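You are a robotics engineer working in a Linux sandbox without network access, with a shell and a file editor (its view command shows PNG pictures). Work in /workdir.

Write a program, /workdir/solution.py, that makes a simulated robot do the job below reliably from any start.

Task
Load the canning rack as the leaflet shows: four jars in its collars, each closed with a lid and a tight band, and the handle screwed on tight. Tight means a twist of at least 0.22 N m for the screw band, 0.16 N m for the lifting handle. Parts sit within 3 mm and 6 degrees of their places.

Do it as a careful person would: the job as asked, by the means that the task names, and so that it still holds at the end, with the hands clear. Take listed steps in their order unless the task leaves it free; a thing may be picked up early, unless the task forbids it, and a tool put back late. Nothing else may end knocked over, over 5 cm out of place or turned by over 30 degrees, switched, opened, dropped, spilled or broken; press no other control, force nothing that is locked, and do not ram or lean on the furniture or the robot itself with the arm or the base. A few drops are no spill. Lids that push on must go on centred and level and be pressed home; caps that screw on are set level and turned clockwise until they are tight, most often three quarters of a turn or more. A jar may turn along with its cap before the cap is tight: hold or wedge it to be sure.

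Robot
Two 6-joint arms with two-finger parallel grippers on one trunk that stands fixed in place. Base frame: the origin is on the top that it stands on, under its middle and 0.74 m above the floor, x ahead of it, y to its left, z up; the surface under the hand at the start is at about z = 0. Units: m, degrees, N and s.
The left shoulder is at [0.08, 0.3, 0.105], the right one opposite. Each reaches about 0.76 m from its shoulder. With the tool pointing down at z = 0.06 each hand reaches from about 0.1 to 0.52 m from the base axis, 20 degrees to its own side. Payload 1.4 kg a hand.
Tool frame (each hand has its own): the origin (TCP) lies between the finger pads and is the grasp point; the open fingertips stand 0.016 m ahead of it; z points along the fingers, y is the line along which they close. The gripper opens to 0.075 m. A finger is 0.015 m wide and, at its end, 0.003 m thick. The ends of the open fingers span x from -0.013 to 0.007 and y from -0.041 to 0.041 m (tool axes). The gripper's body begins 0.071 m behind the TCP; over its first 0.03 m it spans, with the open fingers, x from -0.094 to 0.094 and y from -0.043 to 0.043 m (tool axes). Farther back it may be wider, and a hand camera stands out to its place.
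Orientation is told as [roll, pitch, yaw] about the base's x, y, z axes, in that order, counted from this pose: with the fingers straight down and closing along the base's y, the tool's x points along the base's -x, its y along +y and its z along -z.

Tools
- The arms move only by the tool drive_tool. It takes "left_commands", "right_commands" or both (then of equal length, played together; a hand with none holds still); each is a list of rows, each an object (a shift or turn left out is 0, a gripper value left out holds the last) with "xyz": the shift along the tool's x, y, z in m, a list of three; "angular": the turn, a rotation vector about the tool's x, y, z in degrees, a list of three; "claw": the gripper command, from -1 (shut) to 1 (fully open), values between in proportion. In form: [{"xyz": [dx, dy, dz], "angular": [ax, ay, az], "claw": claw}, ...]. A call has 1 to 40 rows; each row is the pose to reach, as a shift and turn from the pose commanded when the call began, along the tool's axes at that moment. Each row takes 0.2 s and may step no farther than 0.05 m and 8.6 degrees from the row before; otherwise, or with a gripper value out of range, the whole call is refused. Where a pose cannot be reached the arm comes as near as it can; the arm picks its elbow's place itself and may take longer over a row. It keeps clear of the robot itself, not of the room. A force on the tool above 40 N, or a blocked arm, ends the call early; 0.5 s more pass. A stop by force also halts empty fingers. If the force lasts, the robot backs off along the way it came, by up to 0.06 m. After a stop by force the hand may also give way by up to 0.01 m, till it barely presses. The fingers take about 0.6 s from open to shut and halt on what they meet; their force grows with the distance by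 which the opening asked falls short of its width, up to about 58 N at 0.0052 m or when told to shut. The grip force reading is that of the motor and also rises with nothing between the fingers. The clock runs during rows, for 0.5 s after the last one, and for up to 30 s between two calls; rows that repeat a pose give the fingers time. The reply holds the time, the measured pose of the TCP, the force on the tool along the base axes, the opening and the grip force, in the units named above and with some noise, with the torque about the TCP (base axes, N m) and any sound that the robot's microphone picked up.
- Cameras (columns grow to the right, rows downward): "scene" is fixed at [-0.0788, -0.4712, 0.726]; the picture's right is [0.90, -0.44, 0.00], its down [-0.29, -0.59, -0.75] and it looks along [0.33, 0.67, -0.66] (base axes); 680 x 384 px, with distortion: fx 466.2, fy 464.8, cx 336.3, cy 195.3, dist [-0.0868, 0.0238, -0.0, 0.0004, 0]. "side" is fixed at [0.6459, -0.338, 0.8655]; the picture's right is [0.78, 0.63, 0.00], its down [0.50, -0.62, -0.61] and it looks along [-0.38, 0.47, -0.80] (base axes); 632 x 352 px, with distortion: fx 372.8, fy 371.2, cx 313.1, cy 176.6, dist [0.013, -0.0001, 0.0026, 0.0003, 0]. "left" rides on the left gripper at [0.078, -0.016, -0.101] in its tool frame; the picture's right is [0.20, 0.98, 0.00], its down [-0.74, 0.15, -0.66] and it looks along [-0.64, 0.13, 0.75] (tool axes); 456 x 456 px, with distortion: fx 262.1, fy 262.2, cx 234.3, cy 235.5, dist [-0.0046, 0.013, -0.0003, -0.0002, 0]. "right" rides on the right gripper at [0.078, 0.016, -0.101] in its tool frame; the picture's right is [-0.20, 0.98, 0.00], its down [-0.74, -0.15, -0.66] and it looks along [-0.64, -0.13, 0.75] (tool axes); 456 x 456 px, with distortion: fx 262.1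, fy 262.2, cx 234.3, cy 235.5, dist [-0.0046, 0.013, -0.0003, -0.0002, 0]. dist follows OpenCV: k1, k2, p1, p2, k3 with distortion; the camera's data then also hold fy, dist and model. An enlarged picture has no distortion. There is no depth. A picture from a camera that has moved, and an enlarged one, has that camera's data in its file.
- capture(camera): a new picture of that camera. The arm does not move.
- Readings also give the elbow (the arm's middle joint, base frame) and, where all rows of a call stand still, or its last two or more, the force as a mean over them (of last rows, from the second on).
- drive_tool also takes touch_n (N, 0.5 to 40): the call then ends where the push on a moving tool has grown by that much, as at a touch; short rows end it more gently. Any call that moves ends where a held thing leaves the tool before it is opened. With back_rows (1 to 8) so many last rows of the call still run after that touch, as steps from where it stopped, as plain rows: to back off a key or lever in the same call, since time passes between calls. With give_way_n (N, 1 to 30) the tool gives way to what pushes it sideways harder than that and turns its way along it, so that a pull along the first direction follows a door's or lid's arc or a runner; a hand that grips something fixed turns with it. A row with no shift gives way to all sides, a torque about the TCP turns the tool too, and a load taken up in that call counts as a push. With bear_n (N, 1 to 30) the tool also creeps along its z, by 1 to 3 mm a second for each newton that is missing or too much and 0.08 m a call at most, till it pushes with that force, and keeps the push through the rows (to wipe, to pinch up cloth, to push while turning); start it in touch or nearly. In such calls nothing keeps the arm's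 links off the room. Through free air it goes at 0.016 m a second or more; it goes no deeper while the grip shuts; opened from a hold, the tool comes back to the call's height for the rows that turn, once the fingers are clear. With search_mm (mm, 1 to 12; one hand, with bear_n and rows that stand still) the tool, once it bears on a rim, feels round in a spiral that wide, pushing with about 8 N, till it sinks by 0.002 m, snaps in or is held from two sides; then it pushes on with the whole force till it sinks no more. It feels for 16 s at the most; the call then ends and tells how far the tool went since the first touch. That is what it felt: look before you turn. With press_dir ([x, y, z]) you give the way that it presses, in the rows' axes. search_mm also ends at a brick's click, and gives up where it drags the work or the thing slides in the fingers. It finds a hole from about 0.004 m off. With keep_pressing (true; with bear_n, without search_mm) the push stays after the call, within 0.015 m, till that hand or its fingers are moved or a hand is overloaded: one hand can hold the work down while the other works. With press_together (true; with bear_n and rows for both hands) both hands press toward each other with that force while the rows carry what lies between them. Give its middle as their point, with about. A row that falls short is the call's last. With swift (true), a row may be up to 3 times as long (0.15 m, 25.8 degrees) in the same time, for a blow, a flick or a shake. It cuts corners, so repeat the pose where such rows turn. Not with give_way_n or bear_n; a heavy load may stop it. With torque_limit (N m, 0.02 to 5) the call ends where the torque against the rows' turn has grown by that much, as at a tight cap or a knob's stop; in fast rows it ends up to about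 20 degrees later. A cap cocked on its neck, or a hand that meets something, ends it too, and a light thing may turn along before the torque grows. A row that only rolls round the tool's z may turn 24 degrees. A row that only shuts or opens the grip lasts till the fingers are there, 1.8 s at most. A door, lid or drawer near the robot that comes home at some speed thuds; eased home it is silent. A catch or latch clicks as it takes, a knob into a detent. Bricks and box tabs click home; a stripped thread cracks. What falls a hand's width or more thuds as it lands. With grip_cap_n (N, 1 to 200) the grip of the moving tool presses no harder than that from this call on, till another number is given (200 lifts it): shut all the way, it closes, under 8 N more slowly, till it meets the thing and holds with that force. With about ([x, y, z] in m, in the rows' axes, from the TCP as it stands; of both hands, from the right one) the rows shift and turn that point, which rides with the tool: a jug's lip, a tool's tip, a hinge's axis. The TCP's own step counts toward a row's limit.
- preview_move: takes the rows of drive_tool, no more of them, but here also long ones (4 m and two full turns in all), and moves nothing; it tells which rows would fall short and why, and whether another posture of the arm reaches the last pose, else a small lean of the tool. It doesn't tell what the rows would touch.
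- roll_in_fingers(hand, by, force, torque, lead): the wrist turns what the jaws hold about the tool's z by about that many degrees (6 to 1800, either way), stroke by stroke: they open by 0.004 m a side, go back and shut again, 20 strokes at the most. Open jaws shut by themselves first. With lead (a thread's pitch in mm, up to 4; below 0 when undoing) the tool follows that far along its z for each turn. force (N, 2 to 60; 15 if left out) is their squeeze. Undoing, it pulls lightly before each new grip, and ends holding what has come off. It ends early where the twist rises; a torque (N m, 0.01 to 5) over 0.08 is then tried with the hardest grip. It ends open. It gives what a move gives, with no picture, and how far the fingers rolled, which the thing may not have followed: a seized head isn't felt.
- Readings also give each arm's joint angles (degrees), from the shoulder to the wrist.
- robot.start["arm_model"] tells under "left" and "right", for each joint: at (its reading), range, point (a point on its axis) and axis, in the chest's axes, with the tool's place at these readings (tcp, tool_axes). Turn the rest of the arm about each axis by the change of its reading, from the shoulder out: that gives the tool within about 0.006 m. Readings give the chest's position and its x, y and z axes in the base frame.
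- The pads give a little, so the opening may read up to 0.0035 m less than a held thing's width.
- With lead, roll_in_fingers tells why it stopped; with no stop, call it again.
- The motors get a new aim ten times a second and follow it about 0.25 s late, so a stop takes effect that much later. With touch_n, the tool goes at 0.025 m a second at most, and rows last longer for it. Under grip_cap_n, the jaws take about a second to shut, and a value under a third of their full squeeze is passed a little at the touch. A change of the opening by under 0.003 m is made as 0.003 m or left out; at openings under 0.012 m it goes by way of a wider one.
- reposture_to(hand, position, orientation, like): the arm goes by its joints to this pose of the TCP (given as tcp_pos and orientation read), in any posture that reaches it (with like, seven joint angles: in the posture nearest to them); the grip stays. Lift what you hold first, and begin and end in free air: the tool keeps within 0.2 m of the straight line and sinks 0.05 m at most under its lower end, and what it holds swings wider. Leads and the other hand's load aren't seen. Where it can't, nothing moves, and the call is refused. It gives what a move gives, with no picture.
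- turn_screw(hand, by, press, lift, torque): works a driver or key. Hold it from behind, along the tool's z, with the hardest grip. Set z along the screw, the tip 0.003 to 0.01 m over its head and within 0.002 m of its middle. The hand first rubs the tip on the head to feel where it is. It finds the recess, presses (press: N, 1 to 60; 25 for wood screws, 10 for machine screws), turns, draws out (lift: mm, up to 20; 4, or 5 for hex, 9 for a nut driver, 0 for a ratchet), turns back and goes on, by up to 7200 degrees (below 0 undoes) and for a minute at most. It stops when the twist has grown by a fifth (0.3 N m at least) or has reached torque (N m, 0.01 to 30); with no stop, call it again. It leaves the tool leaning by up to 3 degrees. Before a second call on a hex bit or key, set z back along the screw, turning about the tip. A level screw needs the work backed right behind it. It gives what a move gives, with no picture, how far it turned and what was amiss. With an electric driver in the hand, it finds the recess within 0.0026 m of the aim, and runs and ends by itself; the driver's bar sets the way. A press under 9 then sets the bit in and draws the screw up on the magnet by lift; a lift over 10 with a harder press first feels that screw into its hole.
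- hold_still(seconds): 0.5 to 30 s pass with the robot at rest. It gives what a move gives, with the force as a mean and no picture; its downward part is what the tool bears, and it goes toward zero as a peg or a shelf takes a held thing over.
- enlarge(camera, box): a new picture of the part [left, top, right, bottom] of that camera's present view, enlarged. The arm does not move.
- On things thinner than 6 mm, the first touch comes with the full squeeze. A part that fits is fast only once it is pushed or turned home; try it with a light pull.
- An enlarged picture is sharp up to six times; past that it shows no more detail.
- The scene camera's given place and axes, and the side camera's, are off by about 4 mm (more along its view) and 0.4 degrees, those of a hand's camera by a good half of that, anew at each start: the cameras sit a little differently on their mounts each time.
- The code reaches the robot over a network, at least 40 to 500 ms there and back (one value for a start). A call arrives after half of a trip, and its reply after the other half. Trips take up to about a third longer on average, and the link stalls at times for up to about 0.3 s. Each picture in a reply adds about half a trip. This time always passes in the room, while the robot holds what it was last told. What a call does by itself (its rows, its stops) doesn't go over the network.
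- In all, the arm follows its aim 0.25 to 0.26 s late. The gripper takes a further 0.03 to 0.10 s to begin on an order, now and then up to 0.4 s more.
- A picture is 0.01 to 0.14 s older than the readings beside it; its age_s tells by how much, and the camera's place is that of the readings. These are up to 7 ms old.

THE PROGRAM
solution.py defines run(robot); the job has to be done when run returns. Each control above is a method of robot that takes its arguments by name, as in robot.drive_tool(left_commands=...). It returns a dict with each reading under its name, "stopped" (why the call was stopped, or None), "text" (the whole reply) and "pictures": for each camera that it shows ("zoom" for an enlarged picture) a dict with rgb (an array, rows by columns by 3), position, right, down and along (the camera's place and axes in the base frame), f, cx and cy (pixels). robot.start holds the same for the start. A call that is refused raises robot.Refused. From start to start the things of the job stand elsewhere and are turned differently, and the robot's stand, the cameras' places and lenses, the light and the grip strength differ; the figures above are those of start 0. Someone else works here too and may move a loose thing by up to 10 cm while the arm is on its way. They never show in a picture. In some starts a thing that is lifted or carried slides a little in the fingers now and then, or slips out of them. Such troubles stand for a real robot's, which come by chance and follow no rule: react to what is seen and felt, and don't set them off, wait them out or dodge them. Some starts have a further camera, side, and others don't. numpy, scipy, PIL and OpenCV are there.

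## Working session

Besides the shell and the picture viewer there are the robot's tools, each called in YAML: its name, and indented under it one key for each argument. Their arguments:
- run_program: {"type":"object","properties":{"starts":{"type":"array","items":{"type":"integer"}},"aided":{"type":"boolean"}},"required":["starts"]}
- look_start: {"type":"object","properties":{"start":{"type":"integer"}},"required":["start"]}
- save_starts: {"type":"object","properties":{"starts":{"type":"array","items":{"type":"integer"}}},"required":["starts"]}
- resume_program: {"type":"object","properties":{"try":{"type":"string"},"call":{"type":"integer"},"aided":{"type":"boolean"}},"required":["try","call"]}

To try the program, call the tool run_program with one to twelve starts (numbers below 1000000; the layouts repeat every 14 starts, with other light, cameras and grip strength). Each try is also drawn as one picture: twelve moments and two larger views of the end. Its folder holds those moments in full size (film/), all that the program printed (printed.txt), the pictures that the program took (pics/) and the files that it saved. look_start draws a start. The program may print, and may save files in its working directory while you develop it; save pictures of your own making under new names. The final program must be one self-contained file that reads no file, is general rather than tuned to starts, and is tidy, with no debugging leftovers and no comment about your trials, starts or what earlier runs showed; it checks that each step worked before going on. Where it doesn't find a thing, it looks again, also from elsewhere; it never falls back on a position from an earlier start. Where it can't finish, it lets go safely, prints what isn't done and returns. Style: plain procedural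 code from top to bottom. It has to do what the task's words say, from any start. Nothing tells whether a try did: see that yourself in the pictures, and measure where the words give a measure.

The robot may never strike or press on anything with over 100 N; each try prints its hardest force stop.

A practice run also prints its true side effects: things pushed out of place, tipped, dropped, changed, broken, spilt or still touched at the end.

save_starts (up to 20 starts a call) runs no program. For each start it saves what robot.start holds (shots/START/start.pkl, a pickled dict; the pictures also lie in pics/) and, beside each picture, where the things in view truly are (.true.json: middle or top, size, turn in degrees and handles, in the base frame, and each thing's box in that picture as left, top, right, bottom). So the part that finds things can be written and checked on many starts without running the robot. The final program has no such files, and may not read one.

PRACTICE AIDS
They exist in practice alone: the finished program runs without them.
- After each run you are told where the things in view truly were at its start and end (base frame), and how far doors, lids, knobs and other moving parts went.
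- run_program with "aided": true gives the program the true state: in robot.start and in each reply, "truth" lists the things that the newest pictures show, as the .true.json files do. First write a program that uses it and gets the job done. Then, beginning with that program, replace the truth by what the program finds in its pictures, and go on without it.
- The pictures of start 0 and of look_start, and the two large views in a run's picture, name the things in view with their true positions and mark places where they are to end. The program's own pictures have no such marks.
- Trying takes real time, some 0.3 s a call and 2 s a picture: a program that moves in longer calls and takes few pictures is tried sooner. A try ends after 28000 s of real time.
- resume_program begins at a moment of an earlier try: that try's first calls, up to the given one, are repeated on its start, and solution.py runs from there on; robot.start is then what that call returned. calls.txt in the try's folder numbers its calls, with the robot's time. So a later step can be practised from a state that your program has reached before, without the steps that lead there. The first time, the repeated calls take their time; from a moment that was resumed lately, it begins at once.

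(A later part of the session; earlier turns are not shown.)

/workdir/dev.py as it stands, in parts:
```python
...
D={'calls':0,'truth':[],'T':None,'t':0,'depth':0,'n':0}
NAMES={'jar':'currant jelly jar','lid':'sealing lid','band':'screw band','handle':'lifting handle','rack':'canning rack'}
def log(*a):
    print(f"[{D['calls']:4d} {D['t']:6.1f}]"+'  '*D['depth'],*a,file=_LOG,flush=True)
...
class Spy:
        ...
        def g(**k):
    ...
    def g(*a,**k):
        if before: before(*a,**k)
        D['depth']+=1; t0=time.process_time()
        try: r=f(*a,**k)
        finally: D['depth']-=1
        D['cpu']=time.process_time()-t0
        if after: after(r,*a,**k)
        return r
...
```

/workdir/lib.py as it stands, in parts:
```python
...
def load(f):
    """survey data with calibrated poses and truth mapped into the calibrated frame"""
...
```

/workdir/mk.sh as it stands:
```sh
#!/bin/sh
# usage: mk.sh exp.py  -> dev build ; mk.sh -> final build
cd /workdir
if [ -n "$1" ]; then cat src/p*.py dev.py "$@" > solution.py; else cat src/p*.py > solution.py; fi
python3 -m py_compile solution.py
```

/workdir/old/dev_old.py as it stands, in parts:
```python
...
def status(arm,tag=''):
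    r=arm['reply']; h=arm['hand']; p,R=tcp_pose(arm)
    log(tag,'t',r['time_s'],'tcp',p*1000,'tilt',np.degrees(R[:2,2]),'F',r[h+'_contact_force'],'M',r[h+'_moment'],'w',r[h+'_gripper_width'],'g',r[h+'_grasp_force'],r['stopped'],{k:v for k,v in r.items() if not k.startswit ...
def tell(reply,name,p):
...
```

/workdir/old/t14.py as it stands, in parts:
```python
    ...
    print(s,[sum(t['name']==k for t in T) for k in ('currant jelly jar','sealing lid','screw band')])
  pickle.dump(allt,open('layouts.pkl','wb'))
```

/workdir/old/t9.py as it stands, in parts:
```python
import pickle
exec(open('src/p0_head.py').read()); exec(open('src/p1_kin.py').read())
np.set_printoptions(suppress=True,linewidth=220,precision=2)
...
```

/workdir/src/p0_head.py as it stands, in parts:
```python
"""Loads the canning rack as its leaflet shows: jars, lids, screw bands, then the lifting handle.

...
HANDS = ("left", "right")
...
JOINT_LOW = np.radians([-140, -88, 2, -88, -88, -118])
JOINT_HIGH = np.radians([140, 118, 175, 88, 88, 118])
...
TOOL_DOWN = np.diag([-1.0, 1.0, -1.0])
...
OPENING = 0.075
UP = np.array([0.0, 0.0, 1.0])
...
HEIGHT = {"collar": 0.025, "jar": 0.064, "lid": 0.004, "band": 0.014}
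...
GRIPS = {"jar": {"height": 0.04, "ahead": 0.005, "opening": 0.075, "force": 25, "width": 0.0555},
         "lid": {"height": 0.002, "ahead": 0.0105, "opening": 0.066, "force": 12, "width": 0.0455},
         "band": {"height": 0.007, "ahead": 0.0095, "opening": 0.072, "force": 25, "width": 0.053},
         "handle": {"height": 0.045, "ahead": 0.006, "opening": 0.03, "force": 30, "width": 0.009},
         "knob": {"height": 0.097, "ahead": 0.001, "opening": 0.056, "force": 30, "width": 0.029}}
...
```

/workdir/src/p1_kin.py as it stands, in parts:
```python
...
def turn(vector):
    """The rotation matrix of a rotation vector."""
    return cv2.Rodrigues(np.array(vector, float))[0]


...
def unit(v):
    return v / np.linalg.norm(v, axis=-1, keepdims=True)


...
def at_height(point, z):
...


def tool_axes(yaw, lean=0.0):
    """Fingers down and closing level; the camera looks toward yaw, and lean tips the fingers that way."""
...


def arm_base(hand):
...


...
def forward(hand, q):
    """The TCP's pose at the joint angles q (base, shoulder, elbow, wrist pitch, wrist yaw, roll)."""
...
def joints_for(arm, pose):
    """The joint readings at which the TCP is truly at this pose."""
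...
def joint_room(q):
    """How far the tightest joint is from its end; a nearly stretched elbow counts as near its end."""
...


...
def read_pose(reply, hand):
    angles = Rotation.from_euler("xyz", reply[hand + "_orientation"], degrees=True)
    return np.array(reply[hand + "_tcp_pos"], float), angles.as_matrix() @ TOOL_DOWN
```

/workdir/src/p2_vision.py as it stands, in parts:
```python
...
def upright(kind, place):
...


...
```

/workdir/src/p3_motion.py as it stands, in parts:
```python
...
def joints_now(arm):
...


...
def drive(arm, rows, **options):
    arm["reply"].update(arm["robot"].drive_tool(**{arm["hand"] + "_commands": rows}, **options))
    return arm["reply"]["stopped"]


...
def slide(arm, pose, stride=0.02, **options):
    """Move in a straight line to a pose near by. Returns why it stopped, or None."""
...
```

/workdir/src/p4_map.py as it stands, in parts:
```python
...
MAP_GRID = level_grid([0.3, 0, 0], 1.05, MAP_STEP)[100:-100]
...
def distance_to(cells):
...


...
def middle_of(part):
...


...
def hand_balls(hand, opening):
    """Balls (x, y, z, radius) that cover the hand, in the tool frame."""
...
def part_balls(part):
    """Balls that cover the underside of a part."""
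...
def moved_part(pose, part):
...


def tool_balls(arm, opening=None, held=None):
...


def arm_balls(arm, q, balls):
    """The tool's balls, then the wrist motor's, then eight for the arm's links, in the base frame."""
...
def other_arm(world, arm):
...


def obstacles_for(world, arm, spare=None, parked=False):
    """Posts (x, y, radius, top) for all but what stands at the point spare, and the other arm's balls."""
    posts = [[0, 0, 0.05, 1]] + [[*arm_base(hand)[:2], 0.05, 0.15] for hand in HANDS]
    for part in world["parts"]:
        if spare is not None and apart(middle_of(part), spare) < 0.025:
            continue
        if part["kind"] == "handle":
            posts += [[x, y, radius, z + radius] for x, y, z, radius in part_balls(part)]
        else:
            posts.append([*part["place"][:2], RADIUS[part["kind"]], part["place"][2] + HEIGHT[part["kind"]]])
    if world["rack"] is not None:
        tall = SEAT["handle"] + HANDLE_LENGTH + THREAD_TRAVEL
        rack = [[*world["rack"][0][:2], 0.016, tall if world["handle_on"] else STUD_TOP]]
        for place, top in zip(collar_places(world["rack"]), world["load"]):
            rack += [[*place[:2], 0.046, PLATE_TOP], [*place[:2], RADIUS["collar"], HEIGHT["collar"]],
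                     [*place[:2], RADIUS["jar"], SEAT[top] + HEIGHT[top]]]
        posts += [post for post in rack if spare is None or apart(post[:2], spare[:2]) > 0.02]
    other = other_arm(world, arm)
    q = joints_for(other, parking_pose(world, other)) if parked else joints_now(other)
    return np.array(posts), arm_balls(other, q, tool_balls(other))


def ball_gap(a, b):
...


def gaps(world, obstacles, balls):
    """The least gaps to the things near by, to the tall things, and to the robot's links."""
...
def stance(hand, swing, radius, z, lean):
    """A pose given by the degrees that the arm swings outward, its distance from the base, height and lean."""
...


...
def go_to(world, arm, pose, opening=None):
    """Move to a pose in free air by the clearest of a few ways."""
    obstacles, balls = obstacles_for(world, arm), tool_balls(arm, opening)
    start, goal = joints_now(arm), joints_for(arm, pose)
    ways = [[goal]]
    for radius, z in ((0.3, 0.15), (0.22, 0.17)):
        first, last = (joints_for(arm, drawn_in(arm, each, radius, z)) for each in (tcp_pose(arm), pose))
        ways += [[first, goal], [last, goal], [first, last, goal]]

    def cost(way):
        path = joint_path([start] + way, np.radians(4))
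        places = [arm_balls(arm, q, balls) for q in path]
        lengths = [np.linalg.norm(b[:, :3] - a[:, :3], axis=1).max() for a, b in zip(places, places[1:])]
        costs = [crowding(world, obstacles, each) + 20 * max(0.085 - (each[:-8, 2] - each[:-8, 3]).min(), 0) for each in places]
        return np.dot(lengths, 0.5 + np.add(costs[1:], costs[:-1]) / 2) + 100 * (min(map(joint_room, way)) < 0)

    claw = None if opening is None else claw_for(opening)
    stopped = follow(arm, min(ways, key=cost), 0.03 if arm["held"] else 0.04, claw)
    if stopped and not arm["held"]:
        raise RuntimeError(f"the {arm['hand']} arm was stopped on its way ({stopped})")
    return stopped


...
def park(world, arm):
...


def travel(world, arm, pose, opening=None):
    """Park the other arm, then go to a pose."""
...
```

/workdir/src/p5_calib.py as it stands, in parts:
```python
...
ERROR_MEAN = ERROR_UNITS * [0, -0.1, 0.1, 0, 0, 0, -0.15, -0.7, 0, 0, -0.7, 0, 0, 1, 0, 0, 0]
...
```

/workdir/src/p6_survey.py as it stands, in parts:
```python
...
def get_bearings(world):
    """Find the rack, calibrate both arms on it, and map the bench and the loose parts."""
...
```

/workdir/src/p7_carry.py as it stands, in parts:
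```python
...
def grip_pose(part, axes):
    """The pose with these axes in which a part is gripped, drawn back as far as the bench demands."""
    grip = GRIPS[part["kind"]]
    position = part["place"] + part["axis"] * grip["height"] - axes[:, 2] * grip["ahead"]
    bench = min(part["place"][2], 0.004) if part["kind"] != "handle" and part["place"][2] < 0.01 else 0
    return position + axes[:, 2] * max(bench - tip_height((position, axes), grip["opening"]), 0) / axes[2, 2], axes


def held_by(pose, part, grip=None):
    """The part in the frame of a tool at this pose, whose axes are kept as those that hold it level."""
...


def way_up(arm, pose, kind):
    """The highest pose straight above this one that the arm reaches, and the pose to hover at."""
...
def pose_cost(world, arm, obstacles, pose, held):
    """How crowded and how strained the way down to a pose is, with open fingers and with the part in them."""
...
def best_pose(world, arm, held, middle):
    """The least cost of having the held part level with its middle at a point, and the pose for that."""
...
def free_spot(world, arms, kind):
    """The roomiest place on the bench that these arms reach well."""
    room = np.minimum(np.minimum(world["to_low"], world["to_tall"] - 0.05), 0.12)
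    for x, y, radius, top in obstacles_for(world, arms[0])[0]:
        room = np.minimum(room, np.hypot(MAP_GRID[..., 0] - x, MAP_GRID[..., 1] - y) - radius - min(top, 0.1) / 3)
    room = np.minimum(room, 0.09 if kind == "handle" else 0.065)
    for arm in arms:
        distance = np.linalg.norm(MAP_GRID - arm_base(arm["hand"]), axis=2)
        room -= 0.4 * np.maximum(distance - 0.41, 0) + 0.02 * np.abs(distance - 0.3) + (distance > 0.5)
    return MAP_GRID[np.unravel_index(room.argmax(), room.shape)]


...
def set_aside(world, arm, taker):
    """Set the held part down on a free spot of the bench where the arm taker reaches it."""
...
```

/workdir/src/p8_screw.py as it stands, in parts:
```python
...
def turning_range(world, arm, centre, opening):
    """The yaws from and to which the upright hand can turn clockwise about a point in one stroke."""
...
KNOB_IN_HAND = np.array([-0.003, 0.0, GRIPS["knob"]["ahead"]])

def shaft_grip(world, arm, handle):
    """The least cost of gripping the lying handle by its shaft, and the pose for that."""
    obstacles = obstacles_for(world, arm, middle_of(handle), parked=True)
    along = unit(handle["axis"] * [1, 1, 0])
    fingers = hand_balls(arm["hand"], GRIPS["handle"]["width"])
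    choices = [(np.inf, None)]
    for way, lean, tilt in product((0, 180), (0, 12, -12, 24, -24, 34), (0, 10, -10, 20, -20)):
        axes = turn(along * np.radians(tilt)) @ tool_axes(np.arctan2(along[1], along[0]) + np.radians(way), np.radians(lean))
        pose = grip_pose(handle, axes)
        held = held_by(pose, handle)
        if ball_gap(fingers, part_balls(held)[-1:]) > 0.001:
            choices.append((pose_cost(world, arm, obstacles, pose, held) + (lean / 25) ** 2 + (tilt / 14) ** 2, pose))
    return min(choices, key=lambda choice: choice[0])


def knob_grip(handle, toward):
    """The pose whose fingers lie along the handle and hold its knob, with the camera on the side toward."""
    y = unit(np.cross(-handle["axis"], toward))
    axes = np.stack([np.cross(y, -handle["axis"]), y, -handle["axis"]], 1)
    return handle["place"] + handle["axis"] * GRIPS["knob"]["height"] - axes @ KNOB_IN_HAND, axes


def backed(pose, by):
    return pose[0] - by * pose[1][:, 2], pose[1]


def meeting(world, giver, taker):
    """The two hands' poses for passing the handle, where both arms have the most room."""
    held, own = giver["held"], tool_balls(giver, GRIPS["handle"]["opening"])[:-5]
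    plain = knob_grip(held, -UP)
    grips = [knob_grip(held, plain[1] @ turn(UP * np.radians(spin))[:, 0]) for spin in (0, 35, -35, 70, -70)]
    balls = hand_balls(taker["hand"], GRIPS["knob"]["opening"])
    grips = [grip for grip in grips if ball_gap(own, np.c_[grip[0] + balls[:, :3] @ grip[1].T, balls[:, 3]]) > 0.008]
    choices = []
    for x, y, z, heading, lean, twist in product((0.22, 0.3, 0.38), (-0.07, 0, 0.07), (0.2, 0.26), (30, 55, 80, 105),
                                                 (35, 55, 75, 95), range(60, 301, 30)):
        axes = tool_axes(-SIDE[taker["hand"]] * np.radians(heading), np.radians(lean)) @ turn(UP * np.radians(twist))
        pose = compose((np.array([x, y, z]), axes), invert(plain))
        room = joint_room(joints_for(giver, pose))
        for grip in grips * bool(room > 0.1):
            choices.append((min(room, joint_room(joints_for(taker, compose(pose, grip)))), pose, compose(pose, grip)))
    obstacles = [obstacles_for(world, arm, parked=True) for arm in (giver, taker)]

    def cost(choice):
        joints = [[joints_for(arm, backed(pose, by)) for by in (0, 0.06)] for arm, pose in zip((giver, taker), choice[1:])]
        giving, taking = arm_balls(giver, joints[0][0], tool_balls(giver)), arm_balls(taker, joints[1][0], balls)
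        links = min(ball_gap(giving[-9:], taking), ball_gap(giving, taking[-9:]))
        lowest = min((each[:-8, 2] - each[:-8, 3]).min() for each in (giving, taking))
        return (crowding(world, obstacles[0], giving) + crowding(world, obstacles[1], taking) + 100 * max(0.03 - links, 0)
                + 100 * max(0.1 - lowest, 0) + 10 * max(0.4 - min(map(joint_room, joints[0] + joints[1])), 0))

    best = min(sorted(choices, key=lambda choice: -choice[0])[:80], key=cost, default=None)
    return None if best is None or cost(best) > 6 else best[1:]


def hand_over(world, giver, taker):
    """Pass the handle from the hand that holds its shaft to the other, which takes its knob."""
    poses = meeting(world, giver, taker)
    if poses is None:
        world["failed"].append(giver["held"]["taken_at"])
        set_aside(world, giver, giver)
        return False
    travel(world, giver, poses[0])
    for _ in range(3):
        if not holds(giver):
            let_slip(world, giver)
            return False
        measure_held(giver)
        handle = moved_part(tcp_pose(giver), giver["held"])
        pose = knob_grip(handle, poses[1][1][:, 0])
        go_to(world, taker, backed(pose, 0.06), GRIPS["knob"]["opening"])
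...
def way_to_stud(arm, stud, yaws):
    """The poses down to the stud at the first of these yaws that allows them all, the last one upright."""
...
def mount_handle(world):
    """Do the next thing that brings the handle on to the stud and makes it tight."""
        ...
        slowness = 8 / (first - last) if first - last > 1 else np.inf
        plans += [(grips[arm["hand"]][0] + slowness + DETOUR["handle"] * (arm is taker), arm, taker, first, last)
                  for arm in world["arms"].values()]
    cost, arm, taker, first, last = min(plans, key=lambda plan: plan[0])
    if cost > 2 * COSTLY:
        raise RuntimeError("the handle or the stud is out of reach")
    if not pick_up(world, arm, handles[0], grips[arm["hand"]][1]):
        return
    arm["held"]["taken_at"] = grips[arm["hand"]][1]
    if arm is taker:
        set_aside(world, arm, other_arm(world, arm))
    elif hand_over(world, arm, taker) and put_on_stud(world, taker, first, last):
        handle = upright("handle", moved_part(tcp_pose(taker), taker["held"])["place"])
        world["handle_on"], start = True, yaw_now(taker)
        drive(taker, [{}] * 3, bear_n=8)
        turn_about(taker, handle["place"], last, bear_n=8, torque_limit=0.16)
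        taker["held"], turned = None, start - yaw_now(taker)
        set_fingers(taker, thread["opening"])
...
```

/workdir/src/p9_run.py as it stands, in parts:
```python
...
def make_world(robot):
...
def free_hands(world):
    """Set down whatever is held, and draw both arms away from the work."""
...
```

```bash
cd /workdir; cat > mock.py <<'EOF'
from lib import *
LAY=pickle.load(open('layouts.pkl','rb'))
NAMES={'jar':'currant jelly jar','lid':'sealing lid','band':'screw band','handle':'lifting handle'}
def put(reply,hand,pose):
    reply[hand+'_tcp_pos']=pose[0]; reply[hand+'_orientation']=Rotation.from_matrix(pose[1]@TOOL_DOWN.T).as_euler('xyz',degrees=True)
class Mock:
    def __init__(s): s.reply={'stopped':None}; s.watch=None
    def drive_tool(s,**k):
        for h in HANDS:
            if h+'_commands' in k:
                p=read_pose(s.reply,h)
                for r in k[h+'_commands']:
                    q=(p[0]+p[1]@np.array(r.get('xyz',[0,0,0.])),p[1]@turn(np.radians(r.get('angular',[0,0,0.]))))
                    put(s.reply,h,q)
                    if 'claw' in r: s.reply[h+'_gripper_width']=(r['claw']+1)/2*OPENING
                    if s.watch: s.watch(h)
        return s.reply
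def mock_world(n,kinds=('jar','lid','band','handle')):
    L=LAY[n]; rb=Mock()
    for h in HANDS: put(rb.reply,h,stance(h,60,0.16,0.17,10)); rb.reply[h+'_gripper_width']=0.075
    w={'arms':{h:{'robot':rb,'hand':h,'errors':ERROR_MEAN.copy(),'reply':rb.reply,'held':None} for h in HANDS},'parts':[],'failed':[],'load':['collar']*4,'handle_on':False,'tight':set()}
    tall=np.zeros(MAP_GRID.shape[:2],bool); low=tall.copy()
    for t in L:
        c=np.array(t['centre']); R=turn(UP*np.radians(t['yaw'])); k=[a for a,b in NAMES.items() if b==t['name']]
        if t['name']=='canning rack': w['rack']=(at_height(c,0),R)
        elif k==['handle']:
            ax=unit(R@[0,-1,0.07])
            if 'handle' in kinds: w['parts'].append({'kind':'handle','place':c-ax*0.055,'axis':ax,'merit':1})
        elif k:
            if k[0] in kinds: w['parts'].append({**upright(k[0],c-UP*HEIGHT[k[0]]/2),'merit':1})
        else:
            loc=np.abs((MAP_GRID-at_height(c,0))@R); inside=(loc[...,0]<t['size'][0]/2)&(loc[...,1]<t['size'][1]/2)
            if 'pot' in t['name'] or 'crock' in t['name']: inside=np.hypot(loc[...,0],loc[...,1])<t['size'][1]/2
            (tall if t['size'][2]>0.05 else low)[inside]=True
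    w['to_tall']=distance_to(tall)-distance_to(~tall); w['to_low']=distance_to(low|tall)
    return w,rb
def pd(arm,pose): return f"{arm['hand'][0]} {np.round(pose[0]*1000)} q {np.round(np.degrees(joints_for(arm,pose)))}"
EOF
cat > t39.py <<'EOF'
from mock import *
import time
def job(n):
    w,rb=mock_world(n,('handle',)); w['load']=['band']*4; A=w['arms']; H=w['parts'][0]; out=[]
    grips={h:shaft_grip(w,a,H) for h,a in A.items()}
    rng={h:turning_range(w,a,at_height(w['rack'][0],0.116),0.046) for h,a in A.items()}
    out.append(f"{n} handle {np.round(middle_of(H),2)} rack {np.round(w['rack'][0][:2],2)} grips { {h[0]:round(float(g[0]),1) for h,g in grips.items()} } strokes { {h[0]:round(np.degrees(r[0]-r[1])) for h,r in rng.items()} }")
    plans=[]
    for t in A.values():
        f,l=rng[t['hand']]; slow=8/(f-l) if f-l>1 else np.inf
        plans+=[(grips[a['hand']][0]+slow+3*(a is t),a,t,f,l) for a in A.values()]
    c,arm,taker,f,l=min(plans,key=lambda p:p[0]); pose=grips[arm['hand']][1]
    out.append(f"   pick {pd(arm,pose)} cost {c:.1f} tilt {np.degrees(np.arcsin(pose[1][2,1])):.0f} lean {np.degrees(np.arcsin(pose[1][2,0])):.0f}")
    w['parts']=[]
    if arm is taker:
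        held=held_by(pose,H); spot=free_spot(w,list(A.values()),'handle'); c2,p2=best_pose(w,arm,held,at_height(spot,0.0128))
        H=moved_part(p2,held); arm=other_arm(w,arm); c3,pose=shaft_grip(w,arm,H); out.append(f"   relay {np.round(spot,2)} {c2:.1f} then {c3:.1f}")
    arm['held']=held_by(pose,H); put(rb.reply,arm['hand'],forward(arm['hand'],joints_for(arm,way_up(arm,pose,'handle')[1]))); rb.reply[arm['hand']+'_gripper_width']=0.009
    t0=time.time(); m=meeting(w,arm,taker)
    if m is None: return '\n'.join(out+['   NO MEETING'])
    out.append(f"   meet {pd(arm,m[0])} | {pd(taker,m[1])} {time.time()-t0:.1f}s")
    G=[]
    def watch(h):
        a=A[h]; b=arm_balls(a,joints_now(a),tool_balls(a)); o=obstacles_for(w,a); G.append(gaps(w,o,b)[:2]+(ball_gap(b,o[1]),ball_gap(b[:-9],b[-4:]),joint_room(joints_now(a))))
    rb.watch=watch; s='   '
    def rep(tag):
        nonlocal s; s+=f"{tag} {np.round(np.min(G,0)*[1000,1000,1000,1000,57]).astype(int).tolist()} "; G.clear()
    travel(w,arm,m[0]); rep('giver'); go_to(w,taker,backed(m[1],0.06),0.056); rep('taker')
    rb.watch=None; slide(taker,m[1]); taker['held']=held_by(m[1],moved_part(m[0],arm['held']),'knob'); arm['held']=None; rb.reply[taker['hand']+'_gripper_width']=0.029;rb.reply[arm['hand']+'_gripper_width']=0.04
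    slide(arm,backed(m[0],0.06)); rb.watch=watch
    way,yaw=way_to_stud(taker,w['rack'][0],np.arange(f,l+0.5,-0.2))
    park(w,arm); rep('park'); go_to(w,taker,way[0]); rep('to stud')
    out.append(s+f" yaw {np.degrees(f-yaw):.0f} leans {[round(np.degrees(np.arccos(-p[1][2,2]))) for p in way]}")
    return '\n'.join(out)
import multiprocessing as mp
with mp.Pool(2) as P: print('\n'.join(P.map(job,range(14))))
EOF
time python3 t39.py
```

```text
0 handle [0.47 0.15 0.01] rack [0.3 0.2] grips {'l': 2.2, 'r': 4.2} strokes {'l': 240, 'r': 0}
   pick r [470. 148.  22.] q [ 47.  54.  55.  34. -15. -51.] cost 6.1 tilt -20 lean -32
   NO MEETING
1 handle [ 0.42 -0.26  0.01] rack [0.3 0.2] grips {'l': inf, 'r': 4.3} strokes {'l': 240, 'r': 0}
   pick r [ 425. -261.   20.] q [  9.  12. 118.  25.   2. -19.] cost 6.2 tilt -10 lean -24
   meet r [419. -98. 267.] q [ 21. -16. 115.  14.  -5.  69.] | l [380. -70. 258.] q [-51.   2. 132. -49. -21. -84.] 1.0s
   giver [90, 24, 316, 32, 6] taker [51, 158, 17, 40, 10] park [87, 116, 31, 33, 7] to stud [12, 115, 181, 95, 4]  yaw 0 leans [6, 2, 0, 0, 0, 0]
2 handle [ 0.34 -0.16  0.01] rack [ 0.19 -0.14] grips {'l': 2.4, 'r': 0.1} strokes {'l': 0, 'r': 245}
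   pick l [ 345. -156.   22.] q [-52.  54.  51.  53.  10. -36.] cost 4.3 tilt -20 lean -11
   meet l [339. 101. 251.] q [-15. -21. 118.  31.  29. -76.] | r [299.  69. 257.] q [ 64. -11. 118.   2.  33.  61.] 1.3s
   giver [56, 92, 200, 31, 5] taker [13, 284, 34, 37, 9] park [91, 126, 50, 34, 6] to stud [19, 158, 146, 88, 3]  yaw 0 leans [12, 8, 2, 0, 0, 0]
3 handle [0.47 0.27 0.01] rack [0.25 0.24] grips {'l': 0.2, 'r': inf} strokes {'l': 250, 'r': 0}
   pick l [462. 267.  17.] q [ -2.  42.  72.  66.  -0. -25.] cost 5.0 tilt 0 lean 0
   relay [0.18 0.   0.  ] 0.0 then 0.1
   meet r [343. -98. 188.] q [ 11. -13. 128.  19. -44.  71.] | l [299. -69. 197.] q [-64.  -9. 129. -13. -33. -61.] 1.3s
   giver [70, 60, 83, 32, 6] taker [13, 252, 38, 37, 9] park [88, 84, 51, 33, 7] to stud [12, 121, 169, 81, 3]  yaw 0 leans [12, 8, 4, 0, 0, 0]
4 handle [ 0.15 -0.18  0.01] rack [0.33 0.23] grips {'l': 2.5, 'r': 1.4} strokes {'l': 240, 'r': 0}
   pick r [ 147. -192.   19.] q [ 52. -10. 139.  57.  -9. -37.] cost 3.3 tilt 10 lean -0
   NO MEETING
5 handle [ 0.39 -0.29  0.02] rack [ 0.18 -0.08] grips {'l': inf, 'r': 1.5} strokes {'l': 60, 'r': 240}
   pick r [ 382. -281.   22.] q [ -6.  14. 114.  45.  -6.  52.] cost 6.4 tilt 10 lean -0
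   relay [-0.17 -0.04  0.  ] 0.1 then 0.1
   meet l [343.  98. 248.] q [-11. -14. 115.  33.  44. -71.] | r [299.  69. 257.] q [ 64. -11. 118.   2.  33.  61.] 1.3s
   giver [-11, 952, -7, 31, 5] taker [13, 952, 38, 37, 9] park [91, 952, 51, 34, 6] to stud [18, 952, 145, 122, 3]  yaw 0 leans [6, 4, 0, 0, 0, 0]
6 handle [ 0.46 -0.24  0.01] rack [0.35 0.11] grips {'l': inf, 'r': 0.1} strokes {'l': 240, 'r': 0}
   pick r [ 458. -233.   17.] q [ 15.  35.  83.  62.  -0. -72.] cost 2.0 tilt 0 lean 0
   meet r [343. -98. 188.] q [ 11. -13. 128.  19. -44.  71.] | l [299. -69. 197.] q [-64.  -9. 129. -13. -33. -61.] 1.4s
   giver [81, 952, 344, 32, 6] taker [13, 952, 38, 37, 9] park [88, 952, 51, 33, 7] to stud [24, 952, 162, 130, 5]  yaw 0 leans [6, 4, 0, 0, 0, 0]
7 handle [ 0.18 -0.2   0.01] rack [0.32 0.12] grips {'l': 1.1, 'r': 0.1} strokes {'l': 240, 'r': 0}
   pick r [ 186. -202.   17.] q [ 22. -18. 145.  53.  -0.  69.] cost 2.0 tilt 0 lean 0
   meet r [343. -98. 188.] q [ 11. -13. 128.  19. -44.  71.] | l [299. -69. 197.] q [-64.  -9. 129. -13. -33. -61.] 1.3s
   giver [81, 110, 312, 32, 6] taker [13, 346, 38, 37, 9] park [88, 111, 51, 33, 7] to stud [15, 240, 162, 130, 3]  yaw 0 leans [4, 2, 0, 0, 0, 0]
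8 handle [ 0.37 -0.17  0.01] rack [0.23 0.08] grips {'l': 1.6, 'r': 0.1} strokes {'l': 240, 'r': 30}
   pick r [ 361. -165.   17.] q [ 18.  23. 101.  55.  -0.  48.] cost 2.0 tilt 0 lean 0
   NO MEETING
9 handle [0.43 0.27 0.01] rack [0.29 0.29] grips {'l': 1.6, 'r': inf} strokes {'l': 240, 'r': 0}
   pick l [428. 264.  20.] q [ -9.  17. 109.  39.   6.  63.] cost 6.5 tilt 10 lean -12
   relay [0.18 0.   0.  ] 0.1 then 0.1
   NO MEETING
10 handle [ 0.28 -0.76  0.01] rack [ 0.25 -0.21] grips {'l': inf, 'r': 0.9} strokes {'l': 0, 'r': 245}
   pick r [ 291. -757.   20.] q [-60.  52.  53.  59.   1. -40.] cost 5.8 tilt -10 lean -12
   relay [0.18 0.   0.  ] 0.1 then 0.1
   NO MEETING
11 handle [0.43 0.37 0.01] rack [0.28 0.2 ] grips {'l': 0.6, 'r': inf} strokes {'l': 240, 'r': 0}
   pick l [416. 363.  17.] q [ 10.  22. 102.  44.  -2.  -7.] cost 5.5 tilt 0 lean -12
   relay [0.18 0.   0.  ] 0.1 then 0.1
   meet r [343. -98. 188.] q [ 11. -13. 128.  19. -44.  71.] | l [299. -69. 197.] q [-64.  -9. 129. -13. -33. -61.] 1.3s
   giver [70, 75, 83, 32, 6] taker [13, 189, 38, 37, 9] park [88, 93, 51, 33, 7] to stud [6, 141, 162, 117, 3]  yaw 0 leans [6, 4, 0, 0, 0, 0]
12 handle [ 0.4  -0.3   0.01] rack [0.17 0.12] grips {'l': inf, 'r': 0.1} strokes {'l': 245, 'r': 10}
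   pick r [ 399. -291.   17.] q [  8.  23. 102.  55.  -0. -63.] cost 2.0 tilt 0 lean 0
   meet r [343. -98. 188.] q [ 11. -13. 128.  19. -44.  71.] | l [299. -69. 197.] q [-64.  -9. 129. -13. -33. -61.] 1.2s
   giver [73, 952, 344, 32, 6] taker [13, 952, 38, 37, 9] park [88, 952, 51, 33, 7] to stud [9, 952, 163, 85, 4]  yaw 0 leans [12, 8, 2, 0, 0, 0]
13 handle [ 0.34 -0.3   0.01] rack [0.29 0.03] grips {'l': inf, 'r': 0.0} strokes {'l': 240, 'r': 55}
   pick r [ 353. -308.   18.] q [ -3.  19. 108.  54.  -0.  13.] cost 1.9 tilt 0 lean 0
   meet r [343. -98. 188.] q [ 11. -13. 128.  19. -44.  71.] | l [299. -69. 197.] q [-64.  -9. 129. -13. -33. -61.] 1.0s
   giver [90, 952, 344, 32, 6] taker [13, 952, 38, 37, 9] park [88, 952, 51, 33, 7] to stud [26, 952, 162, 131, 5]  yaw 0 leans [6, 4, 0, 0, 0, 0]
real	0m19.239s
user	0m32.166s
sys	0m0.184s
```

```bash
cd /workdir; cat > t40.py <<'EOF'
from mock import *
w,rb=mock_world(8,()); A=w['arms']; giver,taker=A['right'],A['left']
H={'kind':'handle','place':np.array([0.3,-0.3,0.009]),'axis':unit(np.array([1,0,0.07]))}
for way in (0,180):
  for lean in (-24,0,24,34):
    pose=grip_pose(H,tool_axes(np.radians(way),np.radians(lean))); held=held_by(pose,H); giver['held']=held
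    own=tool_balls(giver,0.03)[:-5]; plain=knob_grip(held,-UP)
    grips=[knob_grip(held,plain[1]@turn(UP*np.radians(s))[:,0]) for s in (0,35,-35,70,-70,90,-90)]
    balls=hand_balls('left',0.056)
    m=meeting(w,giver,taker)
    print(way,lean,'knobgap',round(1000*ball_gap(hand_balls('left',0.009),part_balls(held)[-1:])),[round(1000*ball_gap(own,np.c_[g[0]+balls[:,:3]@g[1].T,balls[:,3]])) for g in grips], m and (pd(giver,m[0]),pd(taker,m[1])))
EOF
python3 t40.py
```

```text
0 -24 knobgap -11 [-5, -19, -19, -26, -26, -21, -21] None
0 0 knobgap 4 [4, -8, -8, -7, -7, -11, -11] None
0 24 knobgap 17 [17, 7, 7, 8, 8, 10, 10] ('r [227. -53. 247.] q [ 80. -34. 129.  23.  38. -45.]', 'l [220.   1. 257.] q [-40. -27. 128.   8.  39. -38.]')
0 34 knobgap 21 [21, 12, 12, 13, 13, 15, 15] ('r [ 308. -124.  187.] q [ 24. -27. 125.  38. -34. -66.]', 'l [298. -69. 197.] q [-39.   1. 125. -17.  40. -68.]')
180 -24 knobgap 27 [30, 30, 30, 33, 33, 37, 37] ('r [ 409. -116.  266.] q [  7.  -4. 102.  33. -40.  67.]', 'l [380. -70. 257.] q [-40.   2. 126. -44.  15. -52.]')
180 0 knobgap 30 [31, 28, 28, 29, 29, 31, 31] ('r [343. -98. 188.] q [ 11. -13. 128.  19. -44.  71.]', 'l [299. -69. 197.] q [-64.  -9. 129. -13. -33. -61.]')
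180 24 knobgap 25 [-5, 12, 11, -9, 6, -12, -6] ('r [422. -97. 266.] q [ 22. -15. 115.  13.  -5.  69.]', 'l [380. -70. 258.] q [-51.   2. 132. -49. -21. -84.]')
180 34 knobgap 20 [-1, -9, 5, -26, -6, -25, -17] None
```

```bash
cd /workdir; cat > ed.py <<'EOF'
def sub(f,a,b):
    f='/workdir/'+f; s=open(f).read(); assert s.count(a)==1,(f,s.count(a),a); open(f,'w').write(s.replace(a,b))
def between(f,a,b,new):
    f='/workdir/'+f; s=open(f).read(); i=s.index(a); j=s.index(b,i) if b else len(s); open(f,'w').write(s[:i]+new+s[j:])
EOF
python3 - <<'EOF'
from ed import *
sub('src/p0_head.py','''"handle": {"height": 0.045,''','''"handle": {"height": 0.037,''')
f='src/p7_carry.py'
sub(f,'''    position = part["place"] + part["axis"] * grip["height"] - axes[:, 2] * grip["ahead"]
    bench = min(part["place"][2], 0.004) if part["kind"] != "handle" and part["place"][2] < 0.01 else 0
''','''    position = part["place"] + part["axis"] * grip["height"] - axes[:, 2] * grip["ahead"]
    bench = part["place"][2] if part["place"][2] < 0.005 else 0
    if part["kind"] == "handle":  # the fingers' slanted edges need room on the shaft
        position += part["axis"] * 0.009 * np.sign(part["axis"] @ axes[:, 0])
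''')
sub(f,'''        distance = np.linalg.norm(MAP_GRID - arm_base(arm["hand"]), axis=2)
''','''        distance = np.linalg.norm(MAP_GRID - arm_base(arm["hand"]), axis=2)
        room -= np.maximum(0.12 - MAP_GRID[..., 0], 0)
''')
f='src/p8_screw.py'
between(f,'def shaft_grip','def backed','''def knob_grip(handle, toward):
    """The pose whose fingers lie along the handle and hold its knob, with the camera on the side toward."""
    y = unit(np.cross(-handle["axis"], toward))
    axes = np.stack([np.cross(y, -handle["axis"]), y, -handle["axis"]], 1)
    return handle["place"] + handle["axis"] * GRIPS["knob"]["height"] - axes @ KNOB_IN_HAND, axes


def knob_grips(held):
    """The other hand's grips on the knob that keep clear of the hand on the shaft, in that hand's frame."""
    giving, taking = (np.concatenate([hand_balls(hand, GRIPS[grip]["opening"]) for hand in HANDS]) for grip in ("handle", "knob"))
    grips = [knob_grip(held, knob_grip(held, -UP)[1] @ turn(UP * spin)[:, 0]) for spin in np.radians([0, 35, -35, 70, -70])]
    return [grip for grip in grips if ball_gap(giving, np.c_[grip[0] + taking[:, :3] @ grip[1].T, taking[:, 3]]) > 0.008]


def shaft_grip(world, arm, handle):
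    """The least cost of gripping the lying handle by its shaft, and the pose for that."""
    obstacles = obstacles_for(world, arm, middle_of(handle), parked=True)
    along = unit(handle["axis"] * [1, 1, 0])
    fingers = hand_balls(arm["hand"], GRIPS["handle"]["width"])
    choices = [(np.inf, None)]
    for way, lean, tilt in product((0, 180), (0, 12, -12, 24, -24, 34), (0, 10, -10, 20, -20)):
        axes = turn(along * np.radians(tilt)) @ tool_axes(np.arctan2(along[1], along[0]) + np.radians(way), np.radians(lean))
        pose = grip_pose(handle, axes)
        held = held_by(pose, handle)
        if ball_gap(fingers, part_balls(held)[[0, -1]]) > 0 and knob_grips(held):
            choices.append((pose_cost(world, arm, obstacles, pose, held) + (lean / 25) ** 2 + (tilt / 14) ** 2, pose))
    return min(choices, key=lambda choice: choice[0])


''')
between(f,'''    held, own = giver["held"]''','''    choices = []
    for x, y, z''','''    plain, grips = knob_grip(giver["held"], -UP), knob_grips(giver["held"])
    balls = hand_balls(taker["hand"], GRIPS["knob"]["opening"])
''')
sub(f,'''    return None if best is None or cost(best) > 6 else best[1:]
''','''    if best is None or cost(best) > 6:
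        raise RuntimeError("the hands have no room to pass the handle")
    return best[1:]
''')
sub(f,'''    if poses is None:
        world["failed"].append(giver["held"]["taken_at"])
        set_aside(world, giver, giver)
        return False
''','')
sub(f,'''    arm["held"]["taken_at"] = grips[arm["hand"]][1]
''','')
EOF
sed -i 's/    t0=time.time(); m=meeting(w,arm,taker)/    t0=time.time()\n    try: m=meeting(w,arm,taker)\n    except RuntimeError: m=None/' t39.py; python3 t39.py | cut -c1-150
```

```text
0 handle [0.47 0.15 0.01] rack [0.3 0.2] grips {'l': 2.2, 'r': inf} strokes {'l': 240, 'r': 0}
   pick l [467. 172.  21.] q [-27.  28.  97.  38. -11.  58.] cost 7.2 tilt 20 lean 0
   relay [0.18 0.   0.  ] 0.1 then 0.0
   meet r [342. -97. 188.] q [ 11. -13. 128.  19. -44.  71.] | l [299. -69. 197.] q [-64.  -9. 129. -13. -33. -61.] 1.2s
   giver [80, 76, 94, 32, 6] taker [13, 168, 38, 37, 9] park [88, 94, 51, 33, 7] to stud [8, 164, 162, 126, 4]  yaw 0 leans [6, 2, 0, 0, 0, 0]
1 handle [ 0.42 -0.26  0.01] rack [0.3 0.2] grips {'l': inf, 'r': 4.2} strokes {'l': 240, 'r': 0}
   pick r [ 426. -261.   20.] q [ 11.  21. 104.  41.   6. -17.] cost 6.1 tilt -10 lean -12
   meet r [420. -98. 190.] q [ 12.  -3. 118.  14. -32.  76.] | l [379. -69. 197.] q [-52.   1. 121. -16. -21. -56.] 1.2s
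   giver [90, 3, 357, 32, 6] taker [55, 189, 31, 38, 9] park [87, 54, 48, 33, 7] to stud [10, 117, 206, 122, 4]  yaw 0 leans [6, 2, 0, 0, 0, 0]
2 handle [ 0.34 -0.16  0.01] rack [ 0.19 -0.14] grips {'l': 2.4, 'r': 0.1} strokes {'l': 0, 'r': 245}
   pick l [ 344. -156.   22.] q [-52.  54.  52.  53.  10. -36.] cost 4.3 tilt -20 lean -11
   meet l [338. 100. 251.] q [-15. -21. 118.  31.  29. -76.] | r [299.  69. 257.] q [ 64. -11. 118.   2.  33.  61.] 1.3s
   giver [56, 94, 199, 31, 5] taker [13, 284, 34, 37, 9] park [91, 127, 50, 34, 6] to stud [19, 158, 146, 88, 3]  yaw 0 leans [12, 8, 2, 0, 0, 0]
3 handle [0.47 0.27 0.01] rack [0.25 0.24] grips {'l': 0.1, 'r': inf} strokes {'l': 250, 'r': 0}
   pick l [446. 260.  16.] q [ -3.  38.  78.  63.  -0. -26.] cost 4.9 tilt 0 lean 0
   relay [0.18 0.   0.  ] 0.0 then 0.1
   meet r [342. -97. 188.] q [ 11. -13. 128.  19. -44.  71.] | l [299. -69. 197.] q [-64.  -9. 129. -13. -33. -61.] 1.2s
   giver [71, 61, 84, 32, 6] taker [13, 252, 38, 37, 9] park [88, 85, 51, 33, 7] to stud [12, 121, 169, 81, 3]  yaw 0 leans [12, 8, 4, 0, 0, 0]
4 handle [ 0.15 -0.18  0.01] rack [0.33 0.23] grips {'l': 15.5, 'r': 2.3} strokes {'l': 240, 'r': 0}
   pick r [ 147. -209.   19.] q [ 48. -13. 142.  58.  -8. -40.] cost 4.2 tilt 10 lean -0
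   meet r [305.  11. 163.] q [ 69.  -5. 122.   7.  38. -28.] | l [300.  70. 200.] q [-17. -10. 119.  38.  47. -72.] 1.2s
   giver [66, 231, 150, 32, 6] taker [91, 358, 38, 36, 7] park [33, 62, 30, 33, 7] to stud [13, 273, 319, 134, 5]  yaw 0 leans [6, 2, 0, 0, 0, 0]
5 handle [ 0.39 -0.29  0.02] rack [ 0.18 -0.08] grips {'l': inf, 'r': 2.2} strokes {'l': 60, 'r': 240}
   pick r [ 382. -282.   22.] q [   8.    5.  125.   42.   -4. -113.] cost 7.1 tilt -10 lean -0
   relay [0.34 0.   0.  ] 0.1 then 0.1
   meet l [308. -13. 161.] q [-69.  -4. 122.   6. -38.  29.] | r [300. -70. 200.] q [ 17. -10. 119.  38. -47.  71.] 1.2s
   giver [69, 952, 150, 31, 7] taker [91, 952, 38, 35, 7] park [35, 952, 27, 34, 6] to stud [-5, 952, 197, 64, 3]  yaw 0 leans [6, 4, 0, 0, 0, 0]
6 handle [ 0.46 -0.24  0.01] rack [0.35 0.11] grips {'l': inf, 'r': 0.1} strokes {'l': 240, 'r': 0}
   pick r [ 457. -234.   17.] q [ 15.  35.  83.  62.  -0. -72.] cost 2.0 tilt 0 lean 0
   meet r [342. -97. 188.] q [ 11. -13. 128.  19. -44.  71.] | l [299. -69. 197.] q [-64.  -9. 129. -13. -33. -61.] 1.2s
   giver [82, 952, 343, 32, 6] taker [13, 952, 38, 37, 9] park [88, 952, 51, 33, 7] to stud [24, 952, 162, 130, 5]  yaw 0 leans [6, 4, 0, 0, 0, 0]
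7 handle [ 0.18 -0.2   0.01] rack [0.32 0.12] grips {'l': 1.0, 'r': 0.1} strokes {'l': 240, 'r': 0}
   pick r [ 185. -202.   17.] q [ 23. -18. 145.  54.  -0.  70.] cost 2.0 tilt 0 lean 0
   meet r [342. -97. 188.] q [ 11. -13. 128.  19. -44.  71.] | l [299. -69. 197.] q [-64.  -9. 129. -13. -33. -61.] 1.3s
   giver [81, 112, 311, 32, 6] taker [13, 346, 38, 37, 9] park [88, 112, 51, 33, 7] to stud [15, 240, 162, 130, 3]  yaw 0 leans [4, 2, 0, 0, 0, 0]
8 handle [ 0.37 -0.17  0.01] rack [0.23 0.08] grips {'l': 1.1, 'r': 0.1} strokes {'l': 240, 'r': 30}
   pick r [ 347. -157.   16.] q [ 20.  21. 105.  54.  -0.  50.] cost 2.0 tilt 0 lean 0
   meet r [308.  13. 161.] q [ 69.  -4. 122.   7.  38. -29.] | l [300.  70. 200.] q [-17. -10. 119.  38.  47. -72.] 1.0s
   giver [66, 118, 150, 32, 6] taker [91, 443, 38, 36, 7] park [35, 80, 27, 33, 7] to stud [13, 352, 219, 137, 5]  yaw 0 leans [6, 2, 0, 0, 0, 0]
9 handle [0.43 0.27 0.01] rack [0.29 0.29] grips {'l': 1.6, 'r': inf} strokes {'l': 240, 'r': 0}
   pick l [429. 263.  19.] q [-14.  23. 103.  46.  -5.  59.] cost 6.5 tilt 10 lean 0
   relay [0.18 0.   0.  ] 0.1 then 0.1
   meet r [308.  13. 161.] q [ 69.  -4. 122.   7.  38. -29.] | l [300.  70. 200.] q [-17. -10. 119.  38.  47. -72.] 1.0s
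   giver [69, 222, 119, 32, 6] taker [82, 138, 38, 36, 7] park [35, 60, 27, 33, 7] to stud [14, 137, 321, 108, 4]  yaw 0 leans [8, 4, 0, 0, 0, 0]
10 handle [ 0.28 -0.76  0.01] rack [ 0.25 -0.21] grips {'l': inf, 'r': 0.9} strokes {'l': 0, 'r': 245}
   pick r [ 290. -757.   20.] q [-60.  52.  53.  59.   1. -40.] cost 5.8 tilt -10 lean -12
   relay [0.18 0.   0.  ] 0.1 then 0.1
   meet l [308. -13. 161.] q [-69.  -4. 122.   6. -38.  29.] | r [300. -70. 200.] q [ 17. -10. 119.  38. -47.  71.] 1.1s
   giver [60, 209, 120, 31, 7] taker [90, 283, 38, 35, 7] park [35, 67, 27, 34, 6] to stud [-5, 224, 321, 45, 4]  yaw 0 leans [12, 6, 2, 0, 0, 0]
11 handle [0.43 0.37 0.01] rack [0.28 0.2 ] grips {'l': 0.3, 'r': inf} strokes {'l': 240, 'r': 0}
   pick l [400. 358.  17.] q [ 10.  19. 107.  43.  -2.  -7.] cost 5.2 tilt 0 lean -12
   relay [0.18 0.   0.  ] 0.1 then 0.1
   meet r [342. -97. 188.] q [ 11. -13. 128.  19. -44.  71.] | l [299. -69. 197.] q [-64.  -9. 129. -13. -33. -61.] 1.3s
   giver [71, 76, 84, 32, 6] taker [13, 189, 38, 37, 9] park [88, 94, 51, 33, 7] to stud [6, 141, 162, 117, 3]  yaw 0 leans [6, 4, 0, 0, 0, 0]
12 handle [ 0.4  -0.3   0.01] rack [0.17 0.12] grips {'l': inf, 'r': 0.1} strokes {'l': 245, 'r': 10}
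   pick r [ 399. -292.   17.] q [  8.  23. 102.  55.  -0. -63.] cost 2.0 tilt 0 lean 0
   meet r [342. -97. 188.] q [ 11. -13. 128.  19. -44.  71.] | l [299. -69. 197.] q [-64.  -9. 129. -13. -33. -61.] 1.2s
   giver [73, 952, 343, 32, 6] taker [13, 952, 38, 37, 9] park [88, 952, 51, 33, 7] to stud [9, 952, 163, 85, 4]  yaw 0 leans [12, 8, 2, 0, 0, 0]
13 handle [ 0.34 -0.3   0.01] rack [0.29 0.03] grips {'l': inf, 'r': 0.0} strokes {'l': 240, 'r': 55}
   pick r [ 352. -307.   18.] q [ -3.  19. 108.  54.  -0.  13.] cost 1.9 tilt 0 lean 0
   meet r [342. -97. 188.] q [ 11. -13. 128.  19. -44.  71.] | l [299. -69. 197.] q [-64.  -9. 129. -13. -33. -61.] 1.0s
   giver [90, 952, 343, 32, 6] taker [13, 952, 38, 37, 9] park [88, 952, 51, 33, 7] to stud [26, 952, 162, 131, 5]  yaw 0 leans [6, 4, 0, 0, 0, 0]
```

```bash
cd /workdir; python3 - <<'EOF'
from ed import *
f='src/p4_map.py'
sub(f,'''        ways += [[first, goal], [last, goal], [first, last, goal]]
''','''        ways += [[first, goal], [last, goal], [first, last, goal]]
    first, last = (np.clip(q + np.radians([0, -8, -12, 12, 0, 0]), JOINT_LOW + 0.05, JOINT_HIGH - 0.05) for q in (start, goal))
    ways += [[first, goal], [last, goal], [first, last, goal]]
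''')
sub(f,'''        return np.dot(lengths, 0.5 + np.add(costs[1:], costs[:-1]) / 2) + 100''','''        return np.dot(lengths, 0.5 + np.add(costs[1:], costs[:-1]) / 2) + 0.3 * max(costs) + 100''')
EOF
python3 t39.py | grep giver | cut -c1-150
cat > exp.py <<'EOF'
def main(robot):
    D['text']=True
    world=make_world(robot); get_bearings(world)
    for _ in range(4):
        if 'handle' in world['tight']: break
        try: mount_handle(world)
        except RuntimeError: log(traceback.format_exc()[-600:]); free_hands(world)
    free_hands(world)
EOF
./mk.sh exp.py
```

```text
   giver [80, 76, 94, 32, 6] taker [39, 127, 37, 39, 9] park [88, 94, 51, 33, 7] to stud [33, 118, 166, 126, 3]  yaw 0 leans [6, 2, 0, 0, 0, 0]
   giver [90, 3, 357, 32, 6] taker [55, 189, 31, 38, 9] park [87, 54, 48, 33, 7] to stud [33, 59, 215, 124, 3]  yaw 0 leans [6, 2, 0, 0, 0, 0]
   giver [56, 94, 199, 31, 5] taker [30, 284, 31, 38, 9] park [91, 127, 50, 34, 6] to stud [19, 158, 146, 88, 3]  yaw 0 leans [12, 8, 2, 0, 0, 0]
   giver [47, 61, 84, 32, 5] taker [39, 252, 37, 39, 9] park [88, 85, 51, 33, 7] to stud [12, 121, 169, 81, 3]  yaw 0 leans [12, 8, 4, 0, 0, 0]
   giver [23, 236, 150, 32, 6] taker [91, 358, 38, 36, 7] park [33, 62, 30, 33, 7] to stud [13, 273, 319, 134, 5]  yaw 0 leans [6, 2, 0, 0, 0, 0]
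   giver [69, 952, 150, 31, 7] taker [91, 952, 38, 35, 7] park [15, 952, 53, 34, 6] to stud [23, 952, 197, 81, 3]  yaw 0 leans [6, 4, 0, 0, 0, 0]
   giver [82, 952, 343, 32, 6] taker [39, 952, 37, 39, 9] park [88, 952, 51, 33, 7] to stud [33, 952, 161, 164, 3]  yaw 0 leans [6, 4, 0, 0, 0, 0]
   giver [81, 112, 311, 32, 6] taker [39, 346, 37, 39, 9] park [88, 112, 51, 33, 7] to stud [34, 225, 161, 151, 3]  yaw 0 leans [4, 2, 0, 0, 0, 0]
   giver [69, 116, 150, 32, 6] taker [91, 443, 38, 36, 7] park [15, 97, 53, 33, 7] to stud [13, 352, 219, 137, 5]  yaw 0 leans [6, 2, 0, 0, 0, 0]
   giver [69, 222, 119, 32, 6] taker [82, 138, 38, 36, 7] park [15, 81, 53, 33, 7] to stud [14, 137, 321, 108, 4]  yaw 0 leans [8, 4, 0, 0, 0, 0]
   giver [60, 209, 120, 31, 7] taker [90, 283, 38, 35, 7] park [15, 89, 53, 34, 6] to stud [33, 212, 311, 76, 3]  yaw 0 leans [12, 6, 2, 0, 0, 0]
   giver [47, 76, 84, 32, 5] taker [39, 135, 37, 39, 9] park [88, 94, 51, 33, 7] to stud [33, 86, 166, 117, 3]  yaw 0 leans [6, 4, 0, 0, 0, 0]
   giver [89, 952, 343, 32, 6] taker [39, 952, 37, 39, 9] park [88, 952, 51, 33, 7] to stud [33, 952, 159, 85, 3]  yaw 0 leans [12, 8, 2, 0, 0, 0]
   giver [90, 952, 343, 32, 6] taker [39, 952, 37, 39, 9] park [88, 952, 51, 33, 7] to stud [33, 952, 150, 166, 3]  yaw 0 leans [6, 4, 0, 0, 0, 0]
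```

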